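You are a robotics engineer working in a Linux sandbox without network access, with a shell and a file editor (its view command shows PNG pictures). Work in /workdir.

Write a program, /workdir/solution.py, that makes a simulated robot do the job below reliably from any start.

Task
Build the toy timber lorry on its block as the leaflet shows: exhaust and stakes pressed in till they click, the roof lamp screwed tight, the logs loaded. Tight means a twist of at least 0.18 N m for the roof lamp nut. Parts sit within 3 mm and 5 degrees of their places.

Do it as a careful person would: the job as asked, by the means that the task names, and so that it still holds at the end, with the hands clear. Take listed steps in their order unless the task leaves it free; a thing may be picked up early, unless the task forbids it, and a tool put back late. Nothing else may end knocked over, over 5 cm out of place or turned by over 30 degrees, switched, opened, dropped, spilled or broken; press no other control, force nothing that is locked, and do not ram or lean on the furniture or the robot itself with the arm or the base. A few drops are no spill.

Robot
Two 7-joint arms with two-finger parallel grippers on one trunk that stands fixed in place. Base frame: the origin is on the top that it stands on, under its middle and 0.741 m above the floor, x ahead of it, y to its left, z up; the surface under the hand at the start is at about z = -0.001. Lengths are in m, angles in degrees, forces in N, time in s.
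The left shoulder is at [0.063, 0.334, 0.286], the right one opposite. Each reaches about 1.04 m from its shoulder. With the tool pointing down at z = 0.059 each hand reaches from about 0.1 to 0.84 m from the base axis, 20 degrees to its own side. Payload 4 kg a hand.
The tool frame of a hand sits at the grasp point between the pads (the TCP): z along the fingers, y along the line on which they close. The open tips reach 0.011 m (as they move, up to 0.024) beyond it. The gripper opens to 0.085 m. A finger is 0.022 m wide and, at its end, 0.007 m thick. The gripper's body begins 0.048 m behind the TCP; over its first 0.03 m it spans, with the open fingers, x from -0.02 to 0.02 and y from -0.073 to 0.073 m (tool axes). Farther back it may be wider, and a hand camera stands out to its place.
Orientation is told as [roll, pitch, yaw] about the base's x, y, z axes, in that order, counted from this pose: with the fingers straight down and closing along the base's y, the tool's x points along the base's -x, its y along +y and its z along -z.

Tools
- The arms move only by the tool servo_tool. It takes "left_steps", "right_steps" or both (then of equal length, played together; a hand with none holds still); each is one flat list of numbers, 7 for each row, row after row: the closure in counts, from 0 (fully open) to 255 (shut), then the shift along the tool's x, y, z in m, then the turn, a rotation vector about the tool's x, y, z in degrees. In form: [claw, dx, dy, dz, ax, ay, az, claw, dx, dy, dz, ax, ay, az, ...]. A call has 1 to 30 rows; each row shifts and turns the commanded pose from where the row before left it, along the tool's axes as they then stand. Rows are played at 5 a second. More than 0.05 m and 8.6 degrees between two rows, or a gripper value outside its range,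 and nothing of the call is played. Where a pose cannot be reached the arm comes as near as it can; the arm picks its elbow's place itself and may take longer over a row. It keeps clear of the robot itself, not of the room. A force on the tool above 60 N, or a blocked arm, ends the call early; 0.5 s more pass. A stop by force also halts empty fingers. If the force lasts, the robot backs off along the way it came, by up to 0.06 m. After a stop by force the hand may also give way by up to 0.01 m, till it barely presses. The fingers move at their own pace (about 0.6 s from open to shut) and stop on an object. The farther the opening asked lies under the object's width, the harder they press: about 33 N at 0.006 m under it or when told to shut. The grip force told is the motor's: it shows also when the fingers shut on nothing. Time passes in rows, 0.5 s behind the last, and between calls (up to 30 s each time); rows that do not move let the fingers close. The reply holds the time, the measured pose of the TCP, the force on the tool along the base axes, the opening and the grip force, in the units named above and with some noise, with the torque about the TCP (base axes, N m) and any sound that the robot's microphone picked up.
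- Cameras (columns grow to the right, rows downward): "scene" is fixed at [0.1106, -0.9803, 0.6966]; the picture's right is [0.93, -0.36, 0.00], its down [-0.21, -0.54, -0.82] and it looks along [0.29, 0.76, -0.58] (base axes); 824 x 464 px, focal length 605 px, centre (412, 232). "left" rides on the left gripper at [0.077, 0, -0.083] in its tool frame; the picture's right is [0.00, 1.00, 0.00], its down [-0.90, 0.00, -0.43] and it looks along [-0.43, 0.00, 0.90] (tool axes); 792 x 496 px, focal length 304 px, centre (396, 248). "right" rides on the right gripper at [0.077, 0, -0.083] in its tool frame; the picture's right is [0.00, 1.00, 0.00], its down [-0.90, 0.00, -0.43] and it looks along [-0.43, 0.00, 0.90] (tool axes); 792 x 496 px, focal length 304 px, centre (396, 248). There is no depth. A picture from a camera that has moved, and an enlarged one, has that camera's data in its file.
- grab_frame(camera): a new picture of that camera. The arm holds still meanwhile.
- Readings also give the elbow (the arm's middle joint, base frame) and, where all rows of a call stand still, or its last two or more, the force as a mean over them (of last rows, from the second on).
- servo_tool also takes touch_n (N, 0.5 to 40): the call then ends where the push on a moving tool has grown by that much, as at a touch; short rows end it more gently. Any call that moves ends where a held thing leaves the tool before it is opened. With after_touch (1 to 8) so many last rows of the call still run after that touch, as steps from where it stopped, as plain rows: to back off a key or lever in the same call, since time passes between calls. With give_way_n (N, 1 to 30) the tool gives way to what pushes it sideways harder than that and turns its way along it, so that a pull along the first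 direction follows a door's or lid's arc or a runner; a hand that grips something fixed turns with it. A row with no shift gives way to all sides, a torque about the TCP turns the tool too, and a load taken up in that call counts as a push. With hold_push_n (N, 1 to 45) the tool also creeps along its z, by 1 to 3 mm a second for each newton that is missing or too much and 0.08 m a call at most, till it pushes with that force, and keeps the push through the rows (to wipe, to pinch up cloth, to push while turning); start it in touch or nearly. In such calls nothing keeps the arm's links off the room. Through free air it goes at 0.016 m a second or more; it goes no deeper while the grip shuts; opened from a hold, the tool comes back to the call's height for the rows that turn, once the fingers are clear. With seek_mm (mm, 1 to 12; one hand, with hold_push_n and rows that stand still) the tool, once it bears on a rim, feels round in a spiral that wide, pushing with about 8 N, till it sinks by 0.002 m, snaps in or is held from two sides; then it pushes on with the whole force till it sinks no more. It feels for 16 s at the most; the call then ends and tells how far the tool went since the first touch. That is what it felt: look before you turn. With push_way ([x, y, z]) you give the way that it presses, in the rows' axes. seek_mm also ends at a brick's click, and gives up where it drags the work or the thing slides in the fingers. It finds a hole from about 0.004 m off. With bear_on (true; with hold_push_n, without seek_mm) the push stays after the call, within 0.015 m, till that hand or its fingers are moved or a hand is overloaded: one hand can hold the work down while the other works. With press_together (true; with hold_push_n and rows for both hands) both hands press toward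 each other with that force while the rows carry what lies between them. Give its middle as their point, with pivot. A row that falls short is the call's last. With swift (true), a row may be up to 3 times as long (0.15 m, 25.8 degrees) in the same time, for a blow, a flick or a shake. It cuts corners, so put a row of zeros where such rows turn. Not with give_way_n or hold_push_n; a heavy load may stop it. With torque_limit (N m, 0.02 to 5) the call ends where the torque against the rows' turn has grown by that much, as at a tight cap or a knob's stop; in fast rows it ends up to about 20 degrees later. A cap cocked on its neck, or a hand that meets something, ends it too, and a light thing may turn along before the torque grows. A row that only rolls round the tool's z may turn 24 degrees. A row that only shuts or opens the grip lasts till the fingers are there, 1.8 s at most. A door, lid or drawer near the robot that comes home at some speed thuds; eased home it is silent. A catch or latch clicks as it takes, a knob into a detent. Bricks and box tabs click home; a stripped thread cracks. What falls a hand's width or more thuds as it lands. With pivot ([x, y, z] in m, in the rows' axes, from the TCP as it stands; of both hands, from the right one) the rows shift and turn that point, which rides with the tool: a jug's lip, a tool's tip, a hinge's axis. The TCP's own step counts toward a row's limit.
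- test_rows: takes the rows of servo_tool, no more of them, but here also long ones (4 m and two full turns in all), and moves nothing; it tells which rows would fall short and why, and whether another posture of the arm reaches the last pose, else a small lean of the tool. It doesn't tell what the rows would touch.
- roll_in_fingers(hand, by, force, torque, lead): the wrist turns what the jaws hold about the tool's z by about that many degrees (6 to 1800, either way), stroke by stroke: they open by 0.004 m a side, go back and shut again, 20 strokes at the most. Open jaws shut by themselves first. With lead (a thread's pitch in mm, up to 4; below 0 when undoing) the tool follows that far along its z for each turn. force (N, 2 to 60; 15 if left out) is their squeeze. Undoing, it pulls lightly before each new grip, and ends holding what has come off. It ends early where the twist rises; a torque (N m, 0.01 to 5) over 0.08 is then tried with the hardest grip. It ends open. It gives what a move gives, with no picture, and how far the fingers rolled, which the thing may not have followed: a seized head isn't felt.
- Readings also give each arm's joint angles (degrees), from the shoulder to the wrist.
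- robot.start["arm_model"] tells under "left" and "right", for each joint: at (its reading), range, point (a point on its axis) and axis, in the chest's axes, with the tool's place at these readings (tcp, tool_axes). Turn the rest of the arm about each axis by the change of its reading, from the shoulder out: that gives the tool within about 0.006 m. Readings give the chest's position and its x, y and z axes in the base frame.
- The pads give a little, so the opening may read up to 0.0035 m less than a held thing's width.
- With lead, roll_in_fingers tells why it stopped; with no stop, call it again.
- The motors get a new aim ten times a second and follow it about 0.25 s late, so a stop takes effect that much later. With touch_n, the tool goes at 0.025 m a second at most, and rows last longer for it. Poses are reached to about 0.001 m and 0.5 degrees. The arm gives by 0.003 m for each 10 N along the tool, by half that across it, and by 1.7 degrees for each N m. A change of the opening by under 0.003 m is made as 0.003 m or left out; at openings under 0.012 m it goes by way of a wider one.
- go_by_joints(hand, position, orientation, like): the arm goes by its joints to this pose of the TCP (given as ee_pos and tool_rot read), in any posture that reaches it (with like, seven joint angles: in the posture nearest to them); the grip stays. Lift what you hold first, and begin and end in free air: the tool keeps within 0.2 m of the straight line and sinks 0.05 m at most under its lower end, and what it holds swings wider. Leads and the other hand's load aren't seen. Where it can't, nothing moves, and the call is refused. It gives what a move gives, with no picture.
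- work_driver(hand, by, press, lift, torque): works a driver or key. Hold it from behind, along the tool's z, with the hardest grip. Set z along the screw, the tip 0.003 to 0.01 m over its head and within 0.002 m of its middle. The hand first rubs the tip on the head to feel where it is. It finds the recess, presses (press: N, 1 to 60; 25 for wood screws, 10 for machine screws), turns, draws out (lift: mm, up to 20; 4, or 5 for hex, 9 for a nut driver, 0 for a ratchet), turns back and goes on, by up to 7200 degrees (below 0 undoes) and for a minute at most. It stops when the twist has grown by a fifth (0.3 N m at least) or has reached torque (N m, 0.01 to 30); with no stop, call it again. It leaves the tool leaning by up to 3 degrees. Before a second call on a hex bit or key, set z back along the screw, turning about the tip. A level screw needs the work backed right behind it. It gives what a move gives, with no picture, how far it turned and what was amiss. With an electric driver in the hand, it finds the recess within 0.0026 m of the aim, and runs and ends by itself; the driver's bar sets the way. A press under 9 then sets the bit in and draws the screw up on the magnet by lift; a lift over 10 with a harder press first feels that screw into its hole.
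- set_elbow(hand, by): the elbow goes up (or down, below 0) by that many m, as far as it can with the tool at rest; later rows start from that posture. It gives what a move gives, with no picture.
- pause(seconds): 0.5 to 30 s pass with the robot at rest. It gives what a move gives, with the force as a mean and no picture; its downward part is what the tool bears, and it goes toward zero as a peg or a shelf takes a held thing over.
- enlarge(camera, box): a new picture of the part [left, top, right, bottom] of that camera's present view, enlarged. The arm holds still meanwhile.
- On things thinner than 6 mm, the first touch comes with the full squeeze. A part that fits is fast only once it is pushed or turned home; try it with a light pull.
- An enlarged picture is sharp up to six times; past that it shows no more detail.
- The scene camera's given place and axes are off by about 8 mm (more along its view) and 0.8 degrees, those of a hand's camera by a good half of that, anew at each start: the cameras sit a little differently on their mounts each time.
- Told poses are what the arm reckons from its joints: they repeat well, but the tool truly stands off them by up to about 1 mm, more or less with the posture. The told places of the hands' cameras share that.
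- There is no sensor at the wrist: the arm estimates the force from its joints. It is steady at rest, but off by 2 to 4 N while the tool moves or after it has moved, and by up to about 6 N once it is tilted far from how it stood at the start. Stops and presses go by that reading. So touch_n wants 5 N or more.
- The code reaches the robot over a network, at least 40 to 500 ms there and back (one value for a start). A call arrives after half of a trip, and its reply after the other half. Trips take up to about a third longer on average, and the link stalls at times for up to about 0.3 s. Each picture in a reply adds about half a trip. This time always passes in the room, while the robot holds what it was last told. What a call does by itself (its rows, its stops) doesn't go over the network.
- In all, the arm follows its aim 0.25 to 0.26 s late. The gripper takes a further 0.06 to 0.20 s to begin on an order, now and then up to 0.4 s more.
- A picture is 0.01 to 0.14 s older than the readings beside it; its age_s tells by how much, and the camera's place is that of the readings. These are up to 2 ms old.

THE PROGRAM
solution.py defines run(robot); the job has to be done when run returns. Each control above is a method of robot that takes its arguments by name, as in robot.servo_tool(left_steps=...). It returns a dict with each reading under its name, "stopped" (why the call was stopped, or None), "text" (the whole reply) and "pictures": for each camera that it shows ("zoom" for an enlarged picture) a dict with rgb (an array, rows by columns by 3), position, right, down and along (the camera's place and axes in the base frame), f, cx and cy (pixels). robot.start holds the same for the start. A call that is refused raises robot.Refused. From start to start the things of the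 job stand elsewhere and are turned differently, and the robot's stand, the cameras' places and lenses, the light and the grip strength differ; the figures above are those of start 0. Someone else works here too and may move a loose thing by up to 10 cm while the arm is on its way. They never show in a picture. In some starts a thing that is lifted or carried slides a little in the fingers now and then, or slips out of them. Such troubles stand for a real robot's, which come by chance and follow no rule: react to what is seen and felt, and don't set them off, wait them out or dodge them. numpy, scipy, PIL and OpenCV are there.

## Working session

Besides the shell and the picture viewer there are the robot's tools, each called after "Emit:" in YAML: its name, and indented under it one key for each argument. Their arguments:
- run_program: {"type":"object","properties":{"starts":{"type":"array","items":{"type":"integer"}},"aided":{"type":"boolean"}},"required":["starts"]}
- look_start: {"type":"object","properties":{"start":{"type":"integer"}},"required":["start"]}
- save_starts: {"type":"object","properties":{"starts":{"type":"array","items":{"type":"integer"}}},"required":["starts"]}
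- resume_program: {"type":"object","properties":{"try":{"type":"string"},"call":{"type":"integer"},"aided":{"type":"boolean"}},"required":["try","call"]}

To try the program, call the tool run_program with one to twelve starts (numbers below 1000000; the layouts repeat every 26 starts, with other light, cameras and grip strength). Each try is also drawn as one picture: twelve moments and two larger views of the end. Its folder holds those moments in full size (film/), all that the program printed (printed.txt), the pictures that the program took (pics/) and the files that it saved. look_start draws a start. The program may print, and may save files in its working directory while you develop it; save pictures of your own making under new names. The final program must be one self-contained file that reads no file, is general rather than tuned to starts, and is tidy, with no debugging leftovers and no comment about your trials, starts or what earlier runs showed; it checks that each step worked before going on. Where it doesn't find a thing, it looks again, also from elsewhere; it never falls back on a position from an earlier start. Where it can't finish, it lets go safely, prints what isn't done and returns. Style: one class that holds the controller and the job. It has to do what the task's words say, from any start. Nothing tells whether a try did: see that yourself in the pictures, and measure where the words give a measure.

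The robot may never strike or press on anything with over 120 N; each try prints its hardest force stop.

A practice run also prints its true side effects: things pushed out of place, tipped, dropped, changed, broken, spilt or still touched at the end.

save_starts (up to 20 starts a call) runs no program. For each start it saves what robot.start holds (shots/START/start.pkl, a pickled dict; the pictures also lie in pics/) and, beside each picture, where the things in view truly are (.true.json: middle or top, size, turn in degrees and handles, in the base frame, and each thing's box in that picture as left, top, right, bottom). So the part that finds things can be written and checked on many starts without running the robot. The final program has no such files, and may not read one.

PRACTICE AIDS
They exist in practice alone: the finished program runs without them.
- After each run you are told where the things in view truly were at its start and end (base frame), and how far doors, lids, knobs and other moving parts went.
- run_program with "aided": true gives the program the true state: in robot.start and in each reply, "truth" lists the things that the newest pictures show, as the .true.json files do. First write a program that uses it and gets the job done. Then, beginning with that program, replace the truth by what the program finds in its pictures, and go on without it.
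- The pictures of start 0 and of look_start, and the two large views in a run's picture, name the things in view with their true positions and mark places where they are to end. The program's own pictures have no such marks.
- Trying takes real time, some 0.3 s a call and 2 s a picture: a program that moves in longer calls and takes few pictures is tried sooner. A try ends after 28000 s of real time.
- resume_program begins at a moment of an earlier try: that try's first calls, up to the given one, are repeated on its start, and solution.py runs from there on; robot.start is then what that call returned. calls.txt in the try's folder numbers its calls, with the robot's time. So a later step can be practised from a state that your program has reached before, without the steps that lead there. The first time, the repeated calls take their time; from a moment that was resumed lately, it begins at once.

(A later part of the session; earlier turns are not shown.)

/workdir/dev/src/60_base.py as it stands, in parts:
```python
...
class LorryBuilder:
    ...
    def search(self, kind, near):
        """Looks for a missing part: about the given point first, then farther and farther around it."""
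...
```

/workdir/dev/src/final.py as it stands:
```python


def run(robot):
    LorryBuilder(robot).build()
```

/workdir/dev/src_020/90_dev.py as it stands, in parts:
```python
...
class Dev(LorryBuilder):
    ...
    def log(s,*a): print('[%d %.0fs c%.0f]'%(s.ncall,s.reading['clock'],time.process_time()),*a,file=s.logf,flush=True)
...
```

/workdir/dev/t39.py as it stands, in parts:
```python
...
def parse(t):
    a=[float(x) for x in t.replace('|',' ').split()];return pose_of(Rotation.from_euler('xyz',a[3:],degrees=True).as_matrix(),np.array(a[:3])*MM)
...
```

Emit:
run_program:
  starts: [6,11,12,13,14,15]
  aided: true

```text
start 6: the program ran to its end; ended at 1807 s after 829 calls; force stops 0; side effects: none; picture: runs/024_start6/film.png
truly, at the start (base frame, m): building block middle [0.28, -0.163, 0.025], turned -73.0 degrees; lorry underframe middle [0.394, -0.127, 0.055], turned -73.0 degrees; lorry wheel set middle [0.216, 0.102, 0.028], turned -70.0 degrees; lorry wheel set middle [0.038, 0.186, 0.023], turned -101.0 degrees; lorry deck middle [0.15, -0.266, 0.015], turned 100.0 degrees; lorry bonnet middle [0.31, 0.04, 0.019], turned -7.0 degrees; lorry cab middle [0.434, 0.165, 0.022], turned 114.0 degrees; toy log middle [0.371, -0.532, 0.013], turned -10.0 degrees; toy log middle [0.254, -0.571, 0.013], turned -90.0 degrees; toy log middle [0.482, -0.377, 0.014], turned 97.0 degrees; roof lamp nut middle [0.382, 0.192, 0.01], turned -84.0 degrees; yellow log stake middle [0.258, -0.364, 0.032], turned -73.0 degrees; yellow log stake middle [0.272, -0.406, 0.032], turned -73.0 degrees; yellow log stake middle [0.285, -0.448, 0.032], turned -73.0 degrees; yellow log stake middle [0.298, -0.49, 0.032], turned -73.0 degrees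; exhaust stack middle [0.321, 0.164, 0.045], turned -73.0 degrees
truly, at the end (base frame, m): building block middle [0.28, -0.164, 0.025], turned -73.0 degrees; lorry underframe middle [0.281, -0.164, 0.085], turned -72.0 degrees; lorry wheel set middle [0.289, -0.193, 0.05], turned 108.0 degrees; lorry wheel set middle [0.258, -0.096, 0.05], turned -72.0 degrees; lorry wheel set middle [0.305, -0.242, 0.05], turned -73.0 degrees; lorry deck middle [0.281, -0.164, 0.068], turned -72.0 degrees; lorry bonnet middle [0.252, -0.073, 0.083], turned -72.0 degrees; lorry cab middle [0.267, -0.121, 0.096], turned -73.0 degrees; toy log middle [0.29, -0.221, 0.077], turned 108.0 degrees; toy log middle [0.298, -0.219, 0.091], turned 108.0 degrees; toy log middle [0.306, -0.217, 0.077], turned -72.0 degrees; roof lamp nut middle [0.265, -0.116, 0.135], turned 106.0 degrees; yellow log stake middle [0.309, -0.176, 0.084], turned -174.0 degrees; yellow log stake middle [0.265, -0.19, 0.084], turned -83.0 degrees; yellow log stake middle [0.331, -0.247, 0.084], turned -24.0 degrees; yellow log stake middle [0.287, -0.261, 0.084], turned -23.0 degrees
The lorry is built and loaded.

start 11: the program ran to its end; ended at 1530 s after 692 calls; force stops 0; side effects: none; picture: runs/024_start11/film.png
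truly, at the start (base frame, m): building block middle [0.344, -0.025, 0.028], turned -83.0 degrees; lorry underframe middle [0.454, -0.103, 0.058], turned 96.0 degrees; lorry wheel set middle [0.228, 0.394, 0.027], turned 128.0 degrees; lorry wheel set middle [0.083, 0.165, 0.022], turned 152.0 degrees; lorry deck middle [0.209, -0.08, 0.019], turned 99.0 degrees; lorry bonnet middle [0.433, 0.143, 0.023], turned 36.0 degrees; lorry cab middle [0.323, 0.189, 0.036], turned -40.0 degrees; toy log middle [0.31, -0.416, 0.017], turned -21.0 degrees; toy log middle [0.172, -0.35, 0.007], turned 95.0 degrees; toy log middle [0.48, -0.316, 0.018], turned 118.0 degrees; yellow log stake middle [0.277, -0.227, 0.036], turned -82.0 degrees; yellow log stake middle [0.283, -0.27, 0.036], turned -82.0 degrees; yellow log stake middle [0.289, -0.314, 0.036], turned -82.0 degrees; yellow log stake middle [0.295, -0.357, 0.036], turned -82.0 degrees; exhaust stack middle [0.426, 0.283, 0.049], turned -82.0 degrees; timber lorry leaflet middle [0.648, -0.002, 0.131], turned -85.0 degrees
truly, at the end (base frame, m): building block middle [0.344, -0.025, 0.028], turned -83.0 degrees; lorry underframe middle [0.345, -0.025, 0.088], turned -83.0 degrees; lorry wheel set middle [0.337, 0.046, 0.053], turned 97.0 degrees; lorry wheel set middle [0.355, -0.107, 0.053], turned -83.0 degrees; lorry wheel set middle [0.348, -0.055, 0.053], turned 97.0 degrees; lorry deck middle [0.345, -0.026, 0.071], turned -84.0 degrees; lorry bonnet middle [0.334, 0.07, 0.086], turned -83.0 degrees; lorry cab middle [0.339, 0.02, 0.099], turned -84.0 degrees; toy log middle [0.351, -0.081, 0.095], turned 97.0 degrees; toy log middle [0.343, -0.085, 0.081], turned 97.0 degrees; toy log middle [0.359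, -0.081, 0.081], turned 97.0 degrees; roof lamp nut middle [0.339, 0.024, 0.138], turned -7.0 degrees; yellow log stake middle [0.37, -0.043, 0.087], turned -21.0 degrees; yellow log stake middle [0.324, -0.048, 0.087], turned -14.0 degrees; yellow log stake middle [0.378, -0.116, 0.087], turned 126.0 degrees; yellow log stake middle [0.332, -0.122, 0.087], turned -175.0 degrees
The lorry is built and loaded.

start 12: the program ran to its end; ended at 1556 s after 656 calls; force stops 0; side effects: none; picture: runs/024_start12/film.png
truly, at the start (base frame, m): building block middle [0.344, -0.009, 0.028], turned 83.0 degrees; lorry underframe middle [0.483, 0.088, 0.058], turned -104.0 degrees; lorry wheel set middle [0.295, 0.205, 0.032], turned -179.0 degrees; lorry wheel set middle [0.144, 0.253, 0.022], turned -140.0 degrees; lorry wheel set middle [0.421, 0.305, 0.032], turned 33.0 degrees; lorry deck middle [0.167, -0.048, 0.015], turned -106.0 degrees; lorry bonnet middle [0.168, 0.115, 0.013], turned -90.0 degrees; lorry cab middle [0.257, 0.482, 0.026], turned 110.0 degrees; toy log middle [0.392, -0.227, 0.018], turned 70.0 degrees; toy log middle [0.512, -0.213, 0.017], turned -84.0 degrees; toy log middle [0.21, -0.341, 0.017], turned -118.0 degrees; roof lamp nut middle [0.584, 0.314, 0.011], turned -173.0 degrees; yellow log stake middle [0.275, -0.167, 0.036], turned -90.0 degrees; yellow log stake middle [0.275, -0.211, 0.036], turned -90.0 degrees; yellow log stake middle [0.275, -0.255, 0.036], turned -90.0 degrees; yellow log stake middle [0.276, -0.299, 0.036], turned -90.0 degrees
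truly, at the end (base frame, m): building block middle [0.344, -0.009, 0.028], turned 83.0 degrees; lorry underframe middle [0.344, -0.009, 0.088], turned 82.0 degrees; lorry wheel set middle [0.334, -0.08, 0.053], turned -97.0 degrees; lorry wheel set middle [0.354, 0.073, 0.053], turned -97.0 degrees; lorry wheel set middle [0.348, 0.022, 0.053], turned 83.0 degrees; lorry deck middle [0.344, -0.008, 0.071], turned 82.0 degrees; lorry bonnet middle [0.331, -0.104, 0.086], turned 82.0 degrees; lorry cab middle [0.338, -0.053, 0.099], turned 82.0 degrees; toy log middle [0.344, 0.05, 0.081], turned -98.0 degrees; toy log middle [0.361, 0.048, 0.081], turned -98.0 degrees; toy log middle [0.352, 0.048, 0.095], turned 82.0 degrees; roof lamp nut middle [0.338, -0.058, 0.138], turned -110.0 degrees; yellow log stake middle [0.324, 0.015, 0.087], turned 162.0 degrees; yellow log stake middle [0.37, 0.008, 0.087], turned 22.0 degrees; yellow log stake middle [0.334, 0.088, 0.087], turned -48.0 degrees; yellow log stake middle [0.38, 0.082, 0.087], turned -48.0 degrees
The lorry is built and loaded.

start 13: the program ran to its end; ended at 3469 s after 1767 calls; force stops 0; side effects: none; picture: runs/024_start13/film.png
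truly, at the start (base frame, m): building block middle [0.33, -0.088, 0.025], turned -82.0 degrees; lorry underframe middle [0.449, -0.072, 0.055], turned -82.0 degrees; lorry wheel set middle [0.13, -0.075, 0.018], turned -80.0 degrees; lorry wheel set middle [0.314, 0.323, 0.024], turned -178.0 degrees; lorry wheel set middle [0.096, 0.219, 0.017], turned -7.0 degrees; lorry deck middle [0.224, -0.103, 0.016], turned -82.0 degrees; lorry bonnet middle [0.474, 0.31, 0.016], turned 59.0 degrees; lorry cab middle [0.359, 0.172, 0.032], turned 180.0 degrees; toy log middle [0.235, -0.43, 0.013], turned -62.0 degrees; toy log middle [0.187, -0.269, 0.011], turned -169.0 degrees; toy log middle [0.393, -0.428, 0.013], turned 53.0 degrees; roof lamp nut middle [0.311, 0.094, 0.017], turned -21.0 degrees; yellow log stake middle [0.276, -0.282, 0.032], turned -82.0 degrees; yellow log stake middle [0.282, -0.326, 0.032], turned -82.0 degrees; yellow log stake middle [0.288, -0.37, 0.032], turned -82.0 degrees; yellow log stake middle [0.294, -0.413, 0.032], turned -82.0 degrees
truly, at the end (base frame, m): building block middle [0.332, -0.088, 0.025], turned -82.0 degrees; lorry underframe middle [0.332, -0.088, 0.085], turned -82.0 degrees; lorry wheel set middle [0.322, -0.017, 0.05], turned -82.0 degrees; lorry wheel set middle [0.344, -0.169, 0.05], turned 99.0 degrees; lorry wheel set middle [0.336, -0.118, 0.05], turned 99.0 degrees; lorry deck middle [0.332, -0.088, 0.068], turned -82.0 degrees; lorry bonnet middle [0.319, 0.007, 0.083], turned -83.0 degrees; lorry cab middle [0.326, -0.043, 0.096], turned -82.0 degrees; toy log middle [0.339, -0.145, 0.091], turned 98.0 degrees; toy log middle [0.348, -0.145, 0.077], turned 99.0 degrees; toy log middle [0.331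, -0.146, 0.077], turned 98.0 degrees; roof lamp nut middle [0.325, -0.038, 0.135], turned -104.0 degrees; yellow log stake middle [0.358, -0.105, 0.084], turned 137.0 degrees; yellow log stake middle [0.312, -0.111, 0.084], turned 98.0 degrees; yellow log stake middle [0.367, -0.178, 0.084], turned 28.0 degrees; yellow log stake middle [0.322, -0.184, 0.084], turned 157.0 degrees
The lorry is built and loaded.

start 14: the program ran to its end; ended at 1659 s after 701 calls; force stops 0; side effects: none; picture: runs/024_start14/film.png
truly, at the start (base frame, m): building block middle [0.353, -0.103, 0.023], turned -82.0 degrees; lorry underframe middle [0.458, -0.069, 0.053], turned 97.0 degrees; lorry wheel set middle [0.201, 0.298, 0.021], turned -14.0 degrees; lorry wheel set middle [0.135, 0.185, 0.021], turned -107.0 degrees; lorry wheel set middle [0.301, 0.3, 0.021], turned 39.0 degrees; lorry deck middle [0.247, -0.118, 0.014], turned -82.0 degrees; lorry bonnet middle [0.384, 0.215, 0.017], turned 32.0 degrees; lorry cab middle [0.452, 0.263, 0.03], turned -84.0 degrees; toy log middle [0.205, -0.41, 0.002], turned -73.0 degrees; toy log middle [0.389, -0.452, 0.011], turned 85.0 degrees; toy log middle [0.27, -0.437, 0.011], turned -62.0 degrees; roof lamp nut middle [0.305, 0.168, 0.015], turned 0.0 degrees; yellow log stake middle [0.299, -0.297, 0.03], turned -82.0 degrees; yellow log stake middle [0.305, -0.341, 0.03], turned -82.0 degrees; yellow log stake middle [0.311, -0.384, 0.03], turned -82.0 degrees; yellow log stake middle [0.317, -0.428, 0.03], turned -82.0 degrees
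truly, at the end (base frame, m): building block middle [0.353, -0.103, 0.023], turned -82.0 degrees; lorry underframe middle [0.353, -0.103, 0.083], turned -82.0 degrees; lorry wheel set middle [0.365, -0.184, 0.048], turned 98.0 degrees; lorry wheel set middle [0.343, -0.031, 0.048], turned 98.0 degrees; lorry wheel set middle [0.357, -0.133, 0.048], turned 98.0 degrees; lorry deck middle [0.353, -0.103, 0.066], turned -82.0 degrees; lorry bonnet middle [0.339, -0.007, 0.081], turned -82.0 degrees; lorry cab middle [0.346, -0.058, 0.094], turned -82.0 degrees; toy log middle [0.361, -0.16, 0.089], turned -82.0 degrees; toy log middle [0.369, -0.159, 0.075], turned 98.0 degrees; toy log middle [0.352, -0.16, 0.075], turned 98.0 degrees; roof lamp nut middle [0.346, -0.054, 0.133], turned 35.0 degrees; yellow log stake middle [0.378, -0.119, 0.082], turned 159.0 degrees; yellow log stake middle [0.333, -0.126, 0.082], turned 109.0 degrees; yellow log stake middle [0.389, -0.193, 0.082], turned -81.0 degrees; yellow log stake middle [0.343, -0.199, 0.082], turned -62.0 degrees
The lorry is built and loaded.

start 15: the program ran to its end; ended at 1384 s after 649 calls; force stops 0; side effects: none; picture: runs/024_start15/film.png
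truly, at the start (base frame, m): building block middle [0.323, 0.039, 0.023], turned -84.0 degrees; lorry underframe middle [0.442, 0.052, 0.053], turned -84.0 degrees; lorry wheel set middle [0.223, 0.218, 0.026], turned -84.0 degrees; lorry wheel set middle [0.12, 0.209, 0.017], turned 19.0 degrees; lorry wheel set middle [0.192, 0.46, 0.022], turned 120.0 degrees; lorry deck middle [0.149, 0.014, 0.012], turned -118.0 degrees; lorry bonnet middle [0.341, 0.276, 0.018], turned 105.0 degrees; lorry cab middle [0.386, 0.431, 0.031], turned -7.0 degrees; toy log middle [0.475, -0.132, 0.012], turned 137.0 degrees; toy log middle [0.204, -0.178, 0.012], turned 94.0 degrees; toy log middle [0.53, -0.241, 0.012], turned -41.0 degrees; roof lamp nut middle [0.455, 0.253, 0.016], turned 6.0 degrees; yellow log stake middle [0.263, -0.154, 0.031], turned -84.0 degrees; yellow log stake middle [0.268, -0.197, 0.031], turned -84.0 degrees; yellow log stake middle [0.272, -0.241, 0.031], turned -84.0 degrees; yellow log stake middle [0.277, -0.285, 0.031], turned -84.0 degrees
truly, at the end (base frame, m): building block middle [0.323, 0.039, 0.023], turned -84.0 degrees; lorry underframe middle [0.322, 0.039, 0.083], turned -84.0 degrees; lorry wheel set middle [0.315, 0.11, 0.048], turned -84.0 degrees; lorry wheel set middle [0.325, 0.009, 0.048], turned 96.0 degrees; lorry wheel set middle [0.331, -0.042, 0.048], turned -84.0 degrees; lorry deck middle [0.322, 0.039, 0.066], turned -84.0 degrees; lorry bonnet middle [0.312, 0.135, 0.081], turned -84.0 degrees; lorry cab middle [0.317, 0.084, 0.094], turned -84.0 degrees; toy log middle [0.337, -0.016, 0.076], turned 96.0 degrees; toy log middle [0.32, -0.018, 0.076], turned 97.0 degrees; toy log middle [0.328, -0.017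, 0.089], turned -84.0 degrees; roof lamp nut middle [0.317, 0.089, 0.133], turned 114.0 degrees; yellow log stake middle [0.347, 0.022, 0.082], turned 6.0 degrees; yellow log stake middle [0.302, 0.017, 0.082], turned 7.0 degrees; yellow log stake middle [0.355, -0.052, 0.082], turned 176.0 degrees; yellow log stake middle [0.31, -0.057, 0.082], turned -84.0 degrees
The lorry is built and loaded.
```

```bash
cd /workdir; cat > dev/q.sh <<'E'
#!/bin/bash
# q.sh RUN : troubles in short, and the final offsets over 1.2 mm
for d in /workdir/runs/$1_*; do echo "== $(basename $d) downs $(grep -c '  down' $d/log.txt) presses $(grep -c '  press' $d/log.txt)"; grep -n 'TROUBLE\|DROP\|Error\|put down\|by joints' $d/log.txt | cut -c1-110 | head -${2:-10}; grep SITS $d/log.txt | tail -16 | tr -d '(|)' | awk '{n=NF; m=0; for(i=n-6;i<=n-4;i++) m+=$i*$i; if (m>1.5||$n<0.5) print "   ",$0}'; done
E
dev/q.sh 024 24
```

```text
== 024_start11 downs 32 presses 0
193:[366 743s c54] put down at (415.5 157.0 7.6 | -0.0 -0.0 -72.0) tool (417.1 152.0 39.3 | -180.0 -15.0 108.0
    [690 1518s c79] SITS underframe 0.0 0.0 0.0  0.0 0.0 0.0 0.00
    [690 1518s c79] SITS wheel set 0.8 1.0 0.3  -0.1 0.0 0.3 0.85
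    [690 1518s c80] SITS log -2.0 0.7 0.2  -0.0 -0.1 0.3 0.78
    [690 1518s c80] SITS log 1.6 0.4 0.3  0.0 0.0 0.3 0.60
== 024_start12 downs 24 presses 0
    [654 1548s c79] SITS wheel set 1.2 -0.1 1.0  0.4 -0.0 0.4 0.82
    [654 1548s c79] SITS stake 0.3 1.0 1.0  0.3 -0.0 -0.0 0.93
    [654 1548s c80] SITS stake 0.8 1.1 0.8  0.5 -0.2 -0.0 0.93
    [654 1548s c80] SITS log -0.9 -1.0 0.3  -0.0 2.2 -0.8 0.71
    [654 1548s c80] SITS log 0.8 -0.3 1.2  0.0 -0.2 -0.2 0.65
== 024_start13 downs 277 presses 0
185:[326 648s c39] TROUBLE the deck does not go into its seat 
186:[328 651s c40] put down at (438.4 -3.5 3.4 | -0.0 -0.0 -82.2) tool (441.1 -24.5 25.3 | 179.7 -0.9 98.0)
309:[526 992s c44] TROUBLE the deck does not go into its seat 
310:[528 996s c44] put down at (437.9 0.2 3.4 | 0.0 0.0 97.8) tool (435.0 22.0 25.4 | 179.9 -0.9 -81.9)
444:[743 1357s c48] TROUBLE the deck does not go into its seat 
445:[745 1360s c49] put down at (438.4 -3.5 3.4 | -0.0 -0.0 -82.2) tool (441.2 -24.8 25.1 | 180.0 -1.0 97.9)
597:[985 1773s c53] TROUBLE the deck does not go into its seat 
598:[987 1776s c54] put down at (437.9 0.2 3.4 | 0.0 0.0 97.8) tool (435.0 21.5 25.7 | 180.0 -0.4 -82.0)
727:[1192 2117s c58] TROUBLE the deck does not go into its seat 
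728:[1194 2120s c58] put down at (437.9 0.2 3.4 | 0.0 0.0 97.8) tool (435.1 21.2 25.7 | 179.8 -0.7 -81.9)
740:[1224 2184s c65] TROUBLE the block is not where it was 
741:[1226 2188s c66] put down at (454.8 -122.4 3.4 | -0.0 -0.0 -82.2) tool (459.4 -156.8 28.2 | -179.6 45.0 -8
1001:[1720 3357s c103] TROUBLE the log has not stayed at its place 
    [1765 3458s c107] SITS underframe 0.0 0.0 0.0  -0.0 0.0 0.0 0.00
    [1765 3458s c107] SITS wheel set 0.0 1.2 -0.3  -0.1 0.0 1.1 0.85
    [1765 3458s c107] SITS wheel set 0.9 -0.4 1.0  -0.2 0.0 1.3 0.81
    [1765 3458s c107] SITS stake 0.8 1.1 0.8  0.7 -0.2 -0.0 0.95
    [1765 3458s c108] SITS log -1.4 1.3 0.3  -0.0 1.5 -1.6 0.53
    [1765 3458s c108] SITS log 1.1 0.7 0.8  0.0 0.2 0.7 0.60
== 024_start14 downs 39 presses 0
    [699 1648s c74] SITS underframe 0.0 0.0 0.0  0.0 0.0 -0.0 0.00
== 024_start15 downs 33 presses 0
    [647 1371s c72] SITS wheel set -0.6 -0.3 -1.4  -0.0 0.0 0.0 0.84
    [647 1371s c72] SITS wheel set -0.0 1.4 -0.3  0.3 0.0 -0.2 0.81
    [647 1371s c72] SITS wheel set 0.3 1.2 0.3  0.0 -0.0 0.2 0.80
    [647 1371s c72] SITS log 1.0 0.2 1.1  -0.0 -0.8 0.8 0.65
    [647 1371s c72] SITS log 0.9 1.0 -0.1  -0.0 1.8 -0.6 0.65
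== 024_start6 downs 35 presses 0
105:[205 446s c42] put down at (390.4 -121.4 4.8 | -0.0 0.0 -72.7) tool (383.9 -100.7 31.5 | 180.0 -15.0 -72.7
114:[230 492s c43] TROUBLE the fingers do not get down to the deck 
119:[246 530s c45] TROUBLE the deck is not where it was 
230:[461 954s c68] put down at (337.9 13.4 4.8 | 0.0 0.0 47.3) tool (347.7 24.1 32.3 | 180.0 -60.0 -132.7)
377:[720 1584s c86] TROUBLE the log has not stayed at its place 
    [827 1797s c101] SITS underframe 0.0 0.0 0.0  -0.0 0.0 0.0 0.00
    [827 1797s c101] SITS wheel set 0.1 1.3 1.0  0.4 -0.0 0.4 0.84
    [827 1797s c101] SITS wheel set 0.3 0.7 1.4  0.5 -0.0 0.1 0.83
    [827 1797s c101] SITS wheel set 1.0 0.9 1.5  0.5 0.0 -0.3 0.80
```

```bash
cd /workdir; n=$(grep -n '=== STEP deck' runs/024_start13/log.txt | cut -d: -f1); sed -n "$n,200p" runs/024_start13/log.txt | grep -v '  >' | cut -c1-130 | head -60; echo ...; sed -n "728,790p" runs/024_start13/log.txt | grep -v '  >' | cut -c1-170
```

```text
[181 402s c36] === STEP deck [0.    0.    0.052]
[181 402s c36] plan deck left 2.5 grip (21.0 0.0 22.3 | 180.0 0.0 180.0) pick (223.4 -81.6 28.4 | 179.1 -0.0 -82.2) put (328.3 -66
[185 408s c37] refit deck (225.2 -102.2 5.0 | 0.0 0.0 97.8) share 0.93 rating 1.18 [(216, 0), (128, 0), (95, 0), (50, 0)] err [ 1.
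[185 408s c37] plan deck left 2.5 grip (21.0 0.0 22.3 | 180.0 0.0 180.0) pick (222.3 -81.4 27.3 | 180.0 -0.0 -82.2) put (328.3 -66
[189 414s c37] refit deck (225.1 -102.1 5.1 | 0.0 0.0 97.8) share 0.94 rating 1.19 [(376, 0)] err [ 1.1  0.9 -0.4] yaw -0 tilt 0
[189 414s c37] plan deck left 2.4 grip (21.0 0.0 22.3 | 180.0 0.0 180.0) pick (222.3 -81.3 27.4 | 180.0 -0.0 -82.2) put (328.3 -66
[193 423s c37] gripped deck width 58.0 of 58.0 off (0.2 -0.3 0.0 | 0.0 0.1 0.0) 38.0
[198 430s c37] in hand deck (0.1 0.2 -0.0 | 0.3 -0.0 0.1) 0.97
[198 430s c37] lorry (0.9 -1.2 -1.0 | -0.1 0.2 0.2) 0.76
[198 430s c38] host underframe (-0.0 -0.1 30.0 | -0.1 0.0 -0.0)
[202 435s c38] in hand deck (0.0 0.0 -0.0 | 0.0 -0.0 -0.0) 0.97
[202 435s c38] lorry (-0.1 -0.2 -0.2 | -0.1 0.2 -0.1) 0.77
[202 435s c38] host underframe (-0.0 -0.0 30.0 | -0.1 0.0 -0.0)
[205 440s c38]   down (0.6 1.2 -79.3 | -0.2 0.1 0.0) [0.7, 0.6, 2.1]
[208 446s c38]   down (0.4 1.3 -79.3 | -0.2 0.1 0.0) [-0.7, -0.1, -0.3]
[211 451s c38]   down (-0.0 1.3 -79.1 | 0.2 -0.2 0.0) [0.9, 0.1, 0.4]
[214 456s c38]   down (-0.1 1.3 -79.5 | -0.2 0.1 0.0) [1.9, -0.6, -0.1]
[217 460s c38]   down (0.6 1.2 -79.2 | 0.2 -0.3 0.0) [1.5, -0.4, 1.0]
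[220 465s c38]   down (0.1 0.7 -79.3 | -0.2 0.0 0.0) [0.6, 1.4, 0.8]
[223 471s c38]   down (0.5 1.3 -79.4 | -0.2 0.0 0.0) [0.2, -0.3, -0.3]
[229 478s c38] in hand deck (0.1 -0.0 0.0 | -0.0 -0.2 0.0) 0.97
[229 478s c38] lorry (-0.1 -0.1 -0.2 | -0.0 0.1 -0.1) 0.79
[229 478s c38] host underframe (0.0 -0.1 30.0 | -0.1 0.0 -0.0)
[233 483s c38] in hand deck (0.0 -0.0 -0.0 | 0.0 -0.0 0.0) 0.97
[233 483s c38] lorry (-0.0 -0.1 -0.1 | -0.0 0.1 -0.0) 0.79
[233 483s c38] host underframe (-0.0 -0.0 30.0 | -0.1 0.0 -0.0)
[236 488s c38]   down (0.9 1.3 -79.6 | 0.1 -0.1 0.1) [0.9, -0.8, 0.4]
[239 493s c38]   down (0.8 1.2 -80.0 | 0.1 -0.1 0.1) [1.4, -0.2, 2.4]
[242 500s c38]   down (0.8 2.0 -67.7 | 0.1 -0.1 -0.4) [0.6, -0.6, 0.5]
[244 504s c38]   walls [ 0.007 -2.439]
[247 508s c38]   down (1.1 1.8 -67.6 | -0.0 -0.1 0.1) [0.3, 0.4, 0.7]
[250 513s c38]   down (0.9 1.4 -67.7 | -0.0 -0.1 0.1) [2.6, 0.4, 1.2]
[253 518s c38]   down (0.4 2.2 -67.7 | 0.2 -0.2 -0.1) [-0.4, 1.0, 1.3]
[256 523s c38]   down (0.7 1.1 -67.9 | 0.1 0.2 -0.0) [0.1, -0.1, -0.2]
[259 528s c38]   down (0.8 1.0 -67.7 | 0.1 0.1 -0.0) [0.6, 0.0, -0.5]
[262 532s c38]   down (0.8 1.7 -67.8 | -0.0 -0.2 -0.2) [-0.9, -0.2, -0.2]
[265 537s c38]   down (0.9 1.6 -67.6 | -0.1 -0.1 0.4) [0.0, 0.2, 0.5]
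[268 542s c38]   down (1.0 2.0 -67.5 | -0.0 -0.1 -0.1) [0.6, 0.0, 0.9]
[272 556s c39]   down (0.7 0.7 -3.0 | 0.0 0.0 0.3) [2.2, -1.0, -0.4]
[274 557s c39] in hand deck (0.1 0.0 -0.2 | -0.0 -0.3 0.0) 0.92
[279 565s c39] in hand deck (-0.0 -0.0 0.2 | -0.0 -0.1 0.0) 0.97
[279 565s c39] lorry (-0.1 0.5 -0.3 | -0.1 -0.0 -0.2) 0.82
[279 565s c39] host underframe (-0.0 -0.1 30.0 | -0.0 0.0 -0.0)
[283 570s c39] in hand deck (0.0 -0.0 0.0 | 0.1 -0.0 0.0) 0.97
[283 570s c39] lorry (0.0 -0.1 -0.1 | -0.0 -0.0 -0.0) 0.82
[283 570s c39] host underframe (-0.0 -0.0 30.0 | -0.0 0.0 -0.0)
[286 575s c39]   down (1.8 0.6 -80.0 | 0.1 -0.2 -0.1) [0.1, -0.4, 0.5]
[289 580s c39]   down (1.4 1.0 -79.9 | 0.1 -0.2 -0.1) [-0.1, -1.4, 1.3]
[292 587s c39]   down (1.3 1.3 -67.7 | 0.1 -0.2 -0.1) [-0.2, -1.6, -0.1]
[294 590s c39]   walls [-0.289 -0.456]
[297 594s c39]   down (0.8 0.9 -68.2 | -0.0 -0.1 -0.1) [0.3, -1.7, -0.3]
[300 599s c39]   down (0.4 0.7 -68.0 | -0.0 -0.1 -0.1) [-1.0, -1.5, 1.4]
[303 604s c39]   down (0.5 1.4 -67.7 | -0.0 -0.2 -0.2) [0.1, -0.2, -0.3]
[306 609s c39]   down (1.0 1.1 -67.8 | -0.0 -0.2 -0.1) [0.5, -0.9, -0.2]
[310 620s c39]   down (1.2 0.4 -11.0 | 0.1 0.1 0.4) [1.1, -0.4, -1.3]
[313 627s c39]   down (0.7 0.6 -3.1 | 0.1 -0.1 -0.2) [-0.5, 1.4, -1.0]
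[316 632s c39]   down (0.1 -0.0 -3.1 | 0.1 0.0 -0.1) [0.0, -1.2, -0.1]
[319 637s c39]   down (0.2 0.4 -3.1 | 0.1 0.1 0.4) [0.3, 0.6, 0.3]
[322 642s c39]   down (0.2 0.2 -3.0 | 0.1 0.1 -0.1) [0.0, -0.1, 0.4]
[324 643s c39] in hand deck (0.1 0.0 -0.3 | -0.1 -0.3 -0.0) 0.91
...
[1194 2120s c58] put down at (437.9 0.2 3.4 | 0.0 0.0 97.8) tool (435.1 21.2 25.7 | 179.8 -0.7 -81.9)
[1198 2126s c59] in hand deck (0.2 0.0 -0.1 | -0.1 -0.6 -0.0) 0.97
[1201 2136s c59]   down (0.1 0.0 -1.6 | 0.0 0.1 0.3) [-1.4, -0.7, -0.4]
[1204 2140s c60] plan deck right 10.1 grip (8.0 -0.0 25.8 | 180.0 15.0 0.0) pick (436.7 8.0 30.8 | 180.0 15.1 97.6) put (332.9 -76.1 78.9 | -179.4 15.4 98.0) 65
[1210 2158s c61] refit deck (436.6 -2.2 5.0 | -0.0 0.0 98.0) share 0.95 rating 1.20 [(223, 0)] err [-0.4 -1.2 -0.5] yaw 0 tilt 0
[1210 2158s c63] plan deck right 14.6 grip (34.3 -0.0 24.6 | 180.0 45.0 0.0) pick (431.8 31.8 29.6 | 180.0 45.0 98.0) put (329.3 -50.1 77.6 | -179.1 45.4 98.4) 72
[1214 2165s c63] refit deck (437.5 -1.4 5.5 | 0.0 0.0 98.0) share 0.96 rating 1.21 [(391, 0)] err [ 0.5 -0.4  0. ] yaw -0 tilt 0
[1214 2165s c65] plan deck right 13.4 grip (34.3 -0.0 24.6 | 180.0 45.0 0.0) pick (432.7 32.6 30.1 | -180.0 45.0 98.0) put (329.3 -50.1 77.6 | -179.1 45.4 98.4) 72
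[1219 2177s c65] gripped deck width 58.0 of 58.0 off (-0.1 0.2 -0.1 | 0.2 0.0 -0.2) 37.4
[1224 2184s c65] in hand deck (-0.3 -0.1 0.3 | -0.2 -0.0 0.3) 0.84
[1224 2184s c65] lorry (-3.4 1.8 -0.0 | -0.0 0.0 1.3) 0.26
[1224 2184s c65] TROUBLE the block is not where it was 
[1226 2188s c66] put down at (454.8 -122.4 3.4 | -0.0 -0.0 -82.2) tool (459.4 -156.8 28.2 | -179.6 45.0 -81.8)
[1230 2198s c66] in hand deck (-0.0 0.0 -0.0 | -0.0 0.0 0.0) 0.79
[1233 2206s c66]   down (-1.0 -0.1 -1.8 | -0.2 -0.1 -0.1) [-0.2, 0.6, 2.2]
[1242 2225s c67] lorry (-4.3 2.6 2.6 | -0.1 -0.2 -0.2) 0.76
[1242 2225s c68] plan deck left 2.7 grip (21.0 0.0 22.3 | 180.0 0.0 180.0) pick (457.8 -143.7 27.7 | -179.9 -0.1 98.0) put (329.1 -68.2 78.1 | 179.5 -0.2 -82.4) 65
[1249 2249s c68] refit deck (455.8 -122.1 5.1 | 0.0 0.0 -81.9) share 0.91 rating 1.10 [(203, 0)] err [ 0.8  0.9 -0.4] yaw 0 tilt 0
[1249 2249s c68] plan deck left 2.1 grip (21.0 0.0 22.3 | 180.0 0.0 180.0) pick (458.7 -142.9 27.4 | 180.0 -0.0 98.1) put (329.1 -68.2 78.1 | 179.5 -0.2 -82.4) 65
[1253 2255s c68] refit deck (455.9 -122.3 5.0 | 0.0 0.0 -81.9) share 0.92 rating 1.17 [(363, 0)] err [ 0.9  0.7 -0.5] yaw 0 tilt 0
[1253 2255s c68] plan deck left 2.1 grip (21.0 0.0 22.3 | 180.0 0.0 180.0) pick (458.8 -143.1 27.3 | 180.0 -0.0 98.1) put (329.1 -68.2 78.1 | 179.5 -0.2 -82.4) 65
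[1257 2263s c68] gripped deck width 58.0 of 58.0 off (0.4 0.0 -0.3 | 0.1 -0.2 -0.1) 38.3
[1262 2274s c69] in hand deck (0.3 0.1 0.1 | -0.0 0.3 0.0) 0.97
[1262 2274s c69] lorry (2.8 -1.0 0.4 | 0.0 0.1 0.3) 0.77
[1262 2274s c69] host underframe (-0.0 -0.1 30.1 | -0.1 0.0 -0.1)
[1267 2281s c69] in hand deck (1.0 0.0 3.1 | 0.0 -3.8 0.2) 0.97
[1267 2281s c69] lorry (-0.3 0.1 0.2 | 0.0 0.1 -0.0) 0.78
[1267 2281s c69] host underframe (-0.0 -0.0 30.0 | -0.1 0.0 -0.1)
[1270 2285s c69] in hand deck (-0.0 0.0 0.0 | 0.0 -0.0 0.0) 0.98
[1270 2285s c69] lorry (-0.1 0.0 0.1 | 0.0 0.1 -0.0) 0.79
[1270 2285s c69] host underframe (-0.0 -0.0 30.0 | -0.1 0.0 -0.1)
[1273 2293s c69]   down (4.5 0.9 -65.2 | -0.0 -0.2 -0.0) [-1.0, -0.3, -0.3]
[1275 2296s c69]   walls [ 0.403 -2.052]
[1279 2309s c69]   down (-0.2 0.6 -0.7 | -0.0 -0.1 -0.0) [-2.0, 0.1, 0.4]
[1281 2311s c69] in hand deck (0.1 -0.0 -0.2 | -0.1 -0.3 -0.0) 0.92
[1286 2317s c69] SITS deck (0.3 -0.5 0.9 | -0.6 -0.3 0.0) 0.96
[1286 2317s c69] === STEP exhaust [ 0.009 -0.019  0.054]
[1286 2317s c69] plan exhaust right 0.4 grip (0.0 0.0 54.0 | 180.0 0.0 180.0) pick (425.8 225.8 59.3 | 180.0 -0.2 -82.2) put (350.3 -74.3 112.3 | 179.7 -0.6 -102.2) 28
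[1294 2345s c70] refit exhaust (426.4 227.3 5.6 | -0.0 -0.0 -82.2) share 0.96 rating 1.21 [(52, 0), (21, 0)] 
[1294 2345s c70] plan exhaust right 0.2 grip (0.0 0.0 54.0 | 180.0 0.0 180.0) pick (426.4 227.3 59.7 | 180.0 -0.0 -82.2) put (350.3 -74.3 112.3 | 179.7 -0.6 -102.2) 28
[1297 2349s c70] refit exhaust (425.8 227.4 5.8 | 0.0 -0.0 -82.2) share 0.95 rating 1.20 [(100, 0)] 
[1297 2349s c70] plan exhaust right 0.1 grip (0.0 0.0 54.0 | 180.0 0.0 180.0) pick (425.8 227.4 59.8 | -180.0 -0.0 -82.2) put (350.3 -74.3 112.3 | 179.7 -0.6 -102.2) 28
[1301 2358s c70] gripped exhaust width 13.9 of 14.0 off (-0.7 -0.1 0.9 | 0.1 -0.0 0.0) 37.9
[1306 2366s c70] in hand exhaust (-0.2 -0.1 -0.7 | -0.2 0.2 -0.0) 0.72
[1306 2366s c70] lorry (-0.4 1.4 -0.0 | 0.6 -0.4 -0.1) 0.85
[1306 2366s c70] host deck (-0.1 -0.2 52.2 | -0.0 -0.1 0.0)
[1310 2371s c70] in hand exhaust (0.1 -0.0 -0.2 | 0.2 -0.1 -0.0) 0.76
[1310 2371s c70] lorry (-0.0 -0.1 0.7 | 0.1 -0.1 0.1) 0.84
[1310 2371s c70] host deck (-0.0 -0.0 52.0 | -0.1 0.0 -0.0)
[1313 2377s c70]   down (0.0 -0.0 -9.8 | 0.1 0.0 -0.1) [-1.4, -0.2, -0.1]
[1313 2377s c70]   rim error -0.2
[1317 2383s c70]   down (0.2 -0.1 -8.6 | 0.1 0.0 -0.1) [-1.6, -0.5, 1.3]
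[1320 2389s c70]   down (-0.3 -0.0 -1.1 | 0.1 0.0 -0.1) [-0.5, 0.1, 1.5]
[1321 2391s c70]   push 4 (-0.7 0.2 -0.8 | 0.1 -0.1 -0.1) [-1.6, -0.7, 11.6] 
[1322 2392s c70]   push 7 (-0.7 -0.0 -0.6 | 0.1 -0.1 -0.1) [-2.7, -1.9, 18.4] 
[1323 2393s c70]   HEARD ['heard: snap']
```

```bash
cd /workdir/dev; cat > t41.py <<'E'
from t39 import *
for run in sys.argv[1:]:
    o=[];P=None;h=None
    for l in open(f'../runs/{run}/log.txt'):
        m=re.search(r'\] board \((.*?)\)',l)
        if m: bz=parse(m[1])[2,3]*1e3
        m=re.search(r'refit block \((.*?)\)',l)
        if m: P=parse(m[1]);z0=P[2,3]
        m=re.search(r'\] lorry \((.*?)\) (\S+)',l)
        if m and float(m[2])>=.5: P=P@parse(m[1])
        m=re.search(r'plan .* (left|right) ',l)
        if m: hand=m[1][0]
        m=re.search(r'  down \((.*?)\)',l)
        if m: h=-parse(m[1])[2,3]
        m=re.search(r'SITS (underframe|deck|cab|bonnet)',l)
        if m and h is not None and abs(h)<.005: o.append('%s%s %4.1f/%4.1f'%(m[1][0],hand,h*1e3,(P[2,3]-z0+h)*1e3));h=None
        m=re.search(r'rim error (\S+)',l)
        if m: o.append('r%s %4.1f/%4.1f'%(hand,float(m[1]),(P[2,3]-z0)*1e3+float(m[1])))
        if 'STEP log' in l: break
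    print(run[4:],'%.1f'%(z0*1e3-bz),' '.join(o))
E
python t41.py $(cd ../runs; ls -d 021_* 024_* 020_*)
```

```text
start1 -1.4 ur  2.1/ 2.2 dl  0.7/ 2.4 rl -2.4/ 0.3 bl  0.7/ 1.4 cl -0.1/ 2.0 rl  1.1/ 3.3 rl -1.2/ 1.2 rl -2.0/ 1.3 rl -0.9/ 1.6 rl -1.6/ 1.8
start3 -0.4 ur  1.6/ 1.3 dr  1.5/ 1.8 rl -2.5/-0.8 rl -3.6/-1.9 bl -1.0/ 0.7 cl  0.7/ 1.2 rr  0.2/ 1.3 rr  1.8/ 2.8 rr -0.7/ 1.3 rl -0.7/ 0.3 rl -4.0/-2.0
start4 -0.5 ul  1.9/ 1.4
start7 -0.5 ur  1.9/ 1.7 dr  0.8/ 1.9 rr -1.2/ 0.3 br -0.4/ 0.9 cr -0.3/ 1.5 rl  0.3/ 1.6 rr -3.3/-1.7 rr -3.5/-1.9 rr -3.7/-1.7 rr -1.4/ 0.4
start8 -0.5 ur  1.7/ 1.1 dr  0.5/ 1.0 rl -1.2/ 0.5 bl -1.0/ 0.2 cl  0.7/ 0.6 rl  0.1/ 1.6 rl  0.4/ 1.8 rl -1.6/-0.1 rl -3.6/-1.1 rl -0.0/ 1.6
start9 -1.4 ur  1.6/ 1.4 dr  0.5/ 1.6 rl -1.5/ 0.3 bl -0.3/ 1.3 cl -0.5/ 1.6 rl  0.6/ 2.1 rl -0.5/ 0.6 rl -0.8/ 0.5 rl -0.3/ 0.3 rl -0.5/ 0.8
start0 -0.3 ul  2.4/ 1.2 dl  1.1/ 1.3 rl -2.5/-0.8 br -1.3/ 0.5 cr  0.4/ 0.7 rr -0.5/ 1.1 rl -0.7/-0.1 rl -1.4/-0.6 rl -2.5/-1.0 rr -0.1/ 1.7
start10 -0.6 ul  1.0/ 1.3 dl -0.5/ 1.7 rl -2.2/ 0.1 bl -0.8/ 1.7 cl -0.1/ 1.4 rr  0.2/ 1.7 rl -1.3/ 0.6 rl -3.6/-1.6 rr  0.2/ 1.6 rr -0.6/ 1.6
start2 0.6 ur  1.6/-0.6 dr  0.5/-0.5 rl -3.1/-3.4 br -0.9/-1.0 cr -1.2/-0.8 rr -0.1/-0.6 rl -0.3/-0.5 rl -0.6/-0.5 rl  1.1/ 1.8
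start4 -0.5 ul  2.0/ 1.4 dl  0.6/ 1.8 rl -2.6/-0.8 br -0.4/ 1.6 cr -0.1/ 2.0 rr  0.4/ 1.9 rr -2.0/-0.3 rr -0.7/ 0.9 rr -7.5/-5.8
start5 -1.1 ur  2.2/ 1.8 dl  0.3/ 2.0 rl -0.5/ 0.8 bl -0.7/ 0.9 cl -0.0/ 1.5 rl  0.6/ 1.4 rl -0.1/ 1.4 rl -1.5/-0.3 rl -3.4/-1.8 rl -0.8/ 0.9
start6 -0.5 ul  1.8/ 1.0
start11 -0.9 ul  2.0/ 1.7 dl  1.5/ 2.3 rl -0.6/ 1.1 br -0.5/ 1.6 cr -0.9/ 1.7 rr -0.6/ 1.2 rl  0.2/ 1.6 rl  0.1/ 2.0 rl -0.8/ 1.0 rl  0.0/ 1.6
start12 -0.9 ur  1.7/ 1.6 dl  0.3/ 2.4 rl -1.1/ 1.3 br -0.7/ 1.4 cl  0.0/ 2.0 rl -0.1/ 2.4 rl -0.2/ 2.3 rl -1.1/ 1.2 rl -1.9/ 0.6 rl -0.6/ 1.2
start13 -0.3 ul  1.5/ 1.4 dl  0.7/ 2.1 rr -0.2/ 1.9 bl -1.5/ 1.3 cr -0.6/ 1.8 rr  0.6/ 2.6 rl -0.4/ 0.8 rl -2.3/ 0.1 rl -1.1/ 1.1 rl -0.8/ 1.2
start14 0.0 ul  1.7/ 1.3 dl  0.4/ 1.8 rr -0.6/ 1.3 br -0.2/ 1.6 cl -0.3/ 0.9 rr  0.9/ 2.6 rl  0.2/ 1.5 rl  0.8/ 2.1 rl -1.0/ 0.4 rr -1.0/ 0.7
start15 -0.2 ur  1.3/ 1.3 dr  0.1/ 1.6 rl  0.5/ 1.1 br  0.5/ 1.3 cl  0.3/ 0.7 rl  0.5/ 1.4 rl -0.2/ 0.9 rl  0.5/ 1.3 rl  0.1/ 0.8 rl  1.1/ 1.9
start6 -0.6 ul  1.7/ 0.7 dl  0.1/ 1.0 rl -0.2/ 0.9 bl -0.3/ 0.6 cl  1.2/ 1.0 rl  1.5/ 1.7 rl  1.0/ 1.5 rl  0.4/ 1.0 rr -0.1/ 1.6 rr -0.6/ 1.2
```

```bash
cd /workdir/dev; ls; wc -l src/*; cat build.sh; cat q.sh; cat ed.py
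```

```text
ba.py
build.sh
chk1.py
dims.py
ed.py
exp.sh
lay.py
laymap.py
lg.sh
lib.py
lib0.py
m.png
m2.png
mont.py
mounts.pkl
o1.txt
o2.txt
p.py
q.sh
src
src_020
t1.py
t10.py
t11.py
t12.py
t13.py
t14.py
t2.py
t20.py
t21.py
t22.py
t3.py
t30.py
t31.py
t32.py
t33.py
t34.py
t35.py
t36.py
t37.py
t38.py
t39.py
t4.py
t40.py
t41.py
t5.py
t6.py
t7.py
t8.py
t9.py
     8 src/00_head.py
   227 src/10_geom.py
   118 src/20_parts.py
   183 src/30_fit.py
    79 src/40_arm.py
   254 src/50_board.py
   103 src/55_grips.py
   430 src/60_base.py
   251 src/70_job.py
   352 src/75_mount.py
    32 src/90_dev.py
    21 src/drop.py
    16 src/e1.py
    25 src/e2.py
    16 src/e3.py
    20 src/e4.py
    14 src/exp.py
    35 src/explore.py
     4 src/final.py
     7 src/main.py
     4 src/rec.py
  2199 total
#!/bin/bash
# build.sh main  -> dev build with that main; build.sh final -> stripped
cd /workdir/dev/src
if [ "$1" = final ]; then cat [0-8]*.py | grep -v '#DBG$' > ../../solution.py; cat final.py >> ../../solution.py
else cat [0-9]*.py $1.py > ../../solution.py; fi
cd ../..; python -c "exec(open('solution.py').read())" && wc -l solution.py
#!/bin/bash
# q.sh RUN : troubles in short, and the final offsets over 1.2 mm
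for d in /workdir/runs/$1_*; do echo "== $(basename $d) downs $(grep -c '  down' $d/log.txt) presses $(grep -c '  press' $d/log.txt)"; grep -n 'TROUBLE\|DROP\|Error\|put down\|by joints' $d/log.txt | cut -c1-110 | head -${2:-10}; grep SITS $d/log.txt | tail -16 | tr -d '(|)' | awk '{n=NF; m=0; for(i=n-6;i<=n-4;i++) m+=$i*$i; if (m>1.5||$n<0.5) print "   ",$0}'; done
def sub(f,a,b,n=1):
    f='/workdir/dev/src/'+[x for x in __import__('os').listdir('/workdir/dev/src') if x.startswith(f)][0]
    s=open(f).read();assert s.count(a)>=1,(f,a[:80]);open(f,'w').write(s.replace(a,b,n))
def between(f,a,b,new):
    f='/workdir/dev/src/'+[x for x in __import__('os').listdir('/workdir/dev/src') if x.startswith(f)][0]
    s=open(f).read();i=s.index(a);j=s.index(b,i) if b else len(s);open(f,'w').write(s[:i]+new+s[j:])
```

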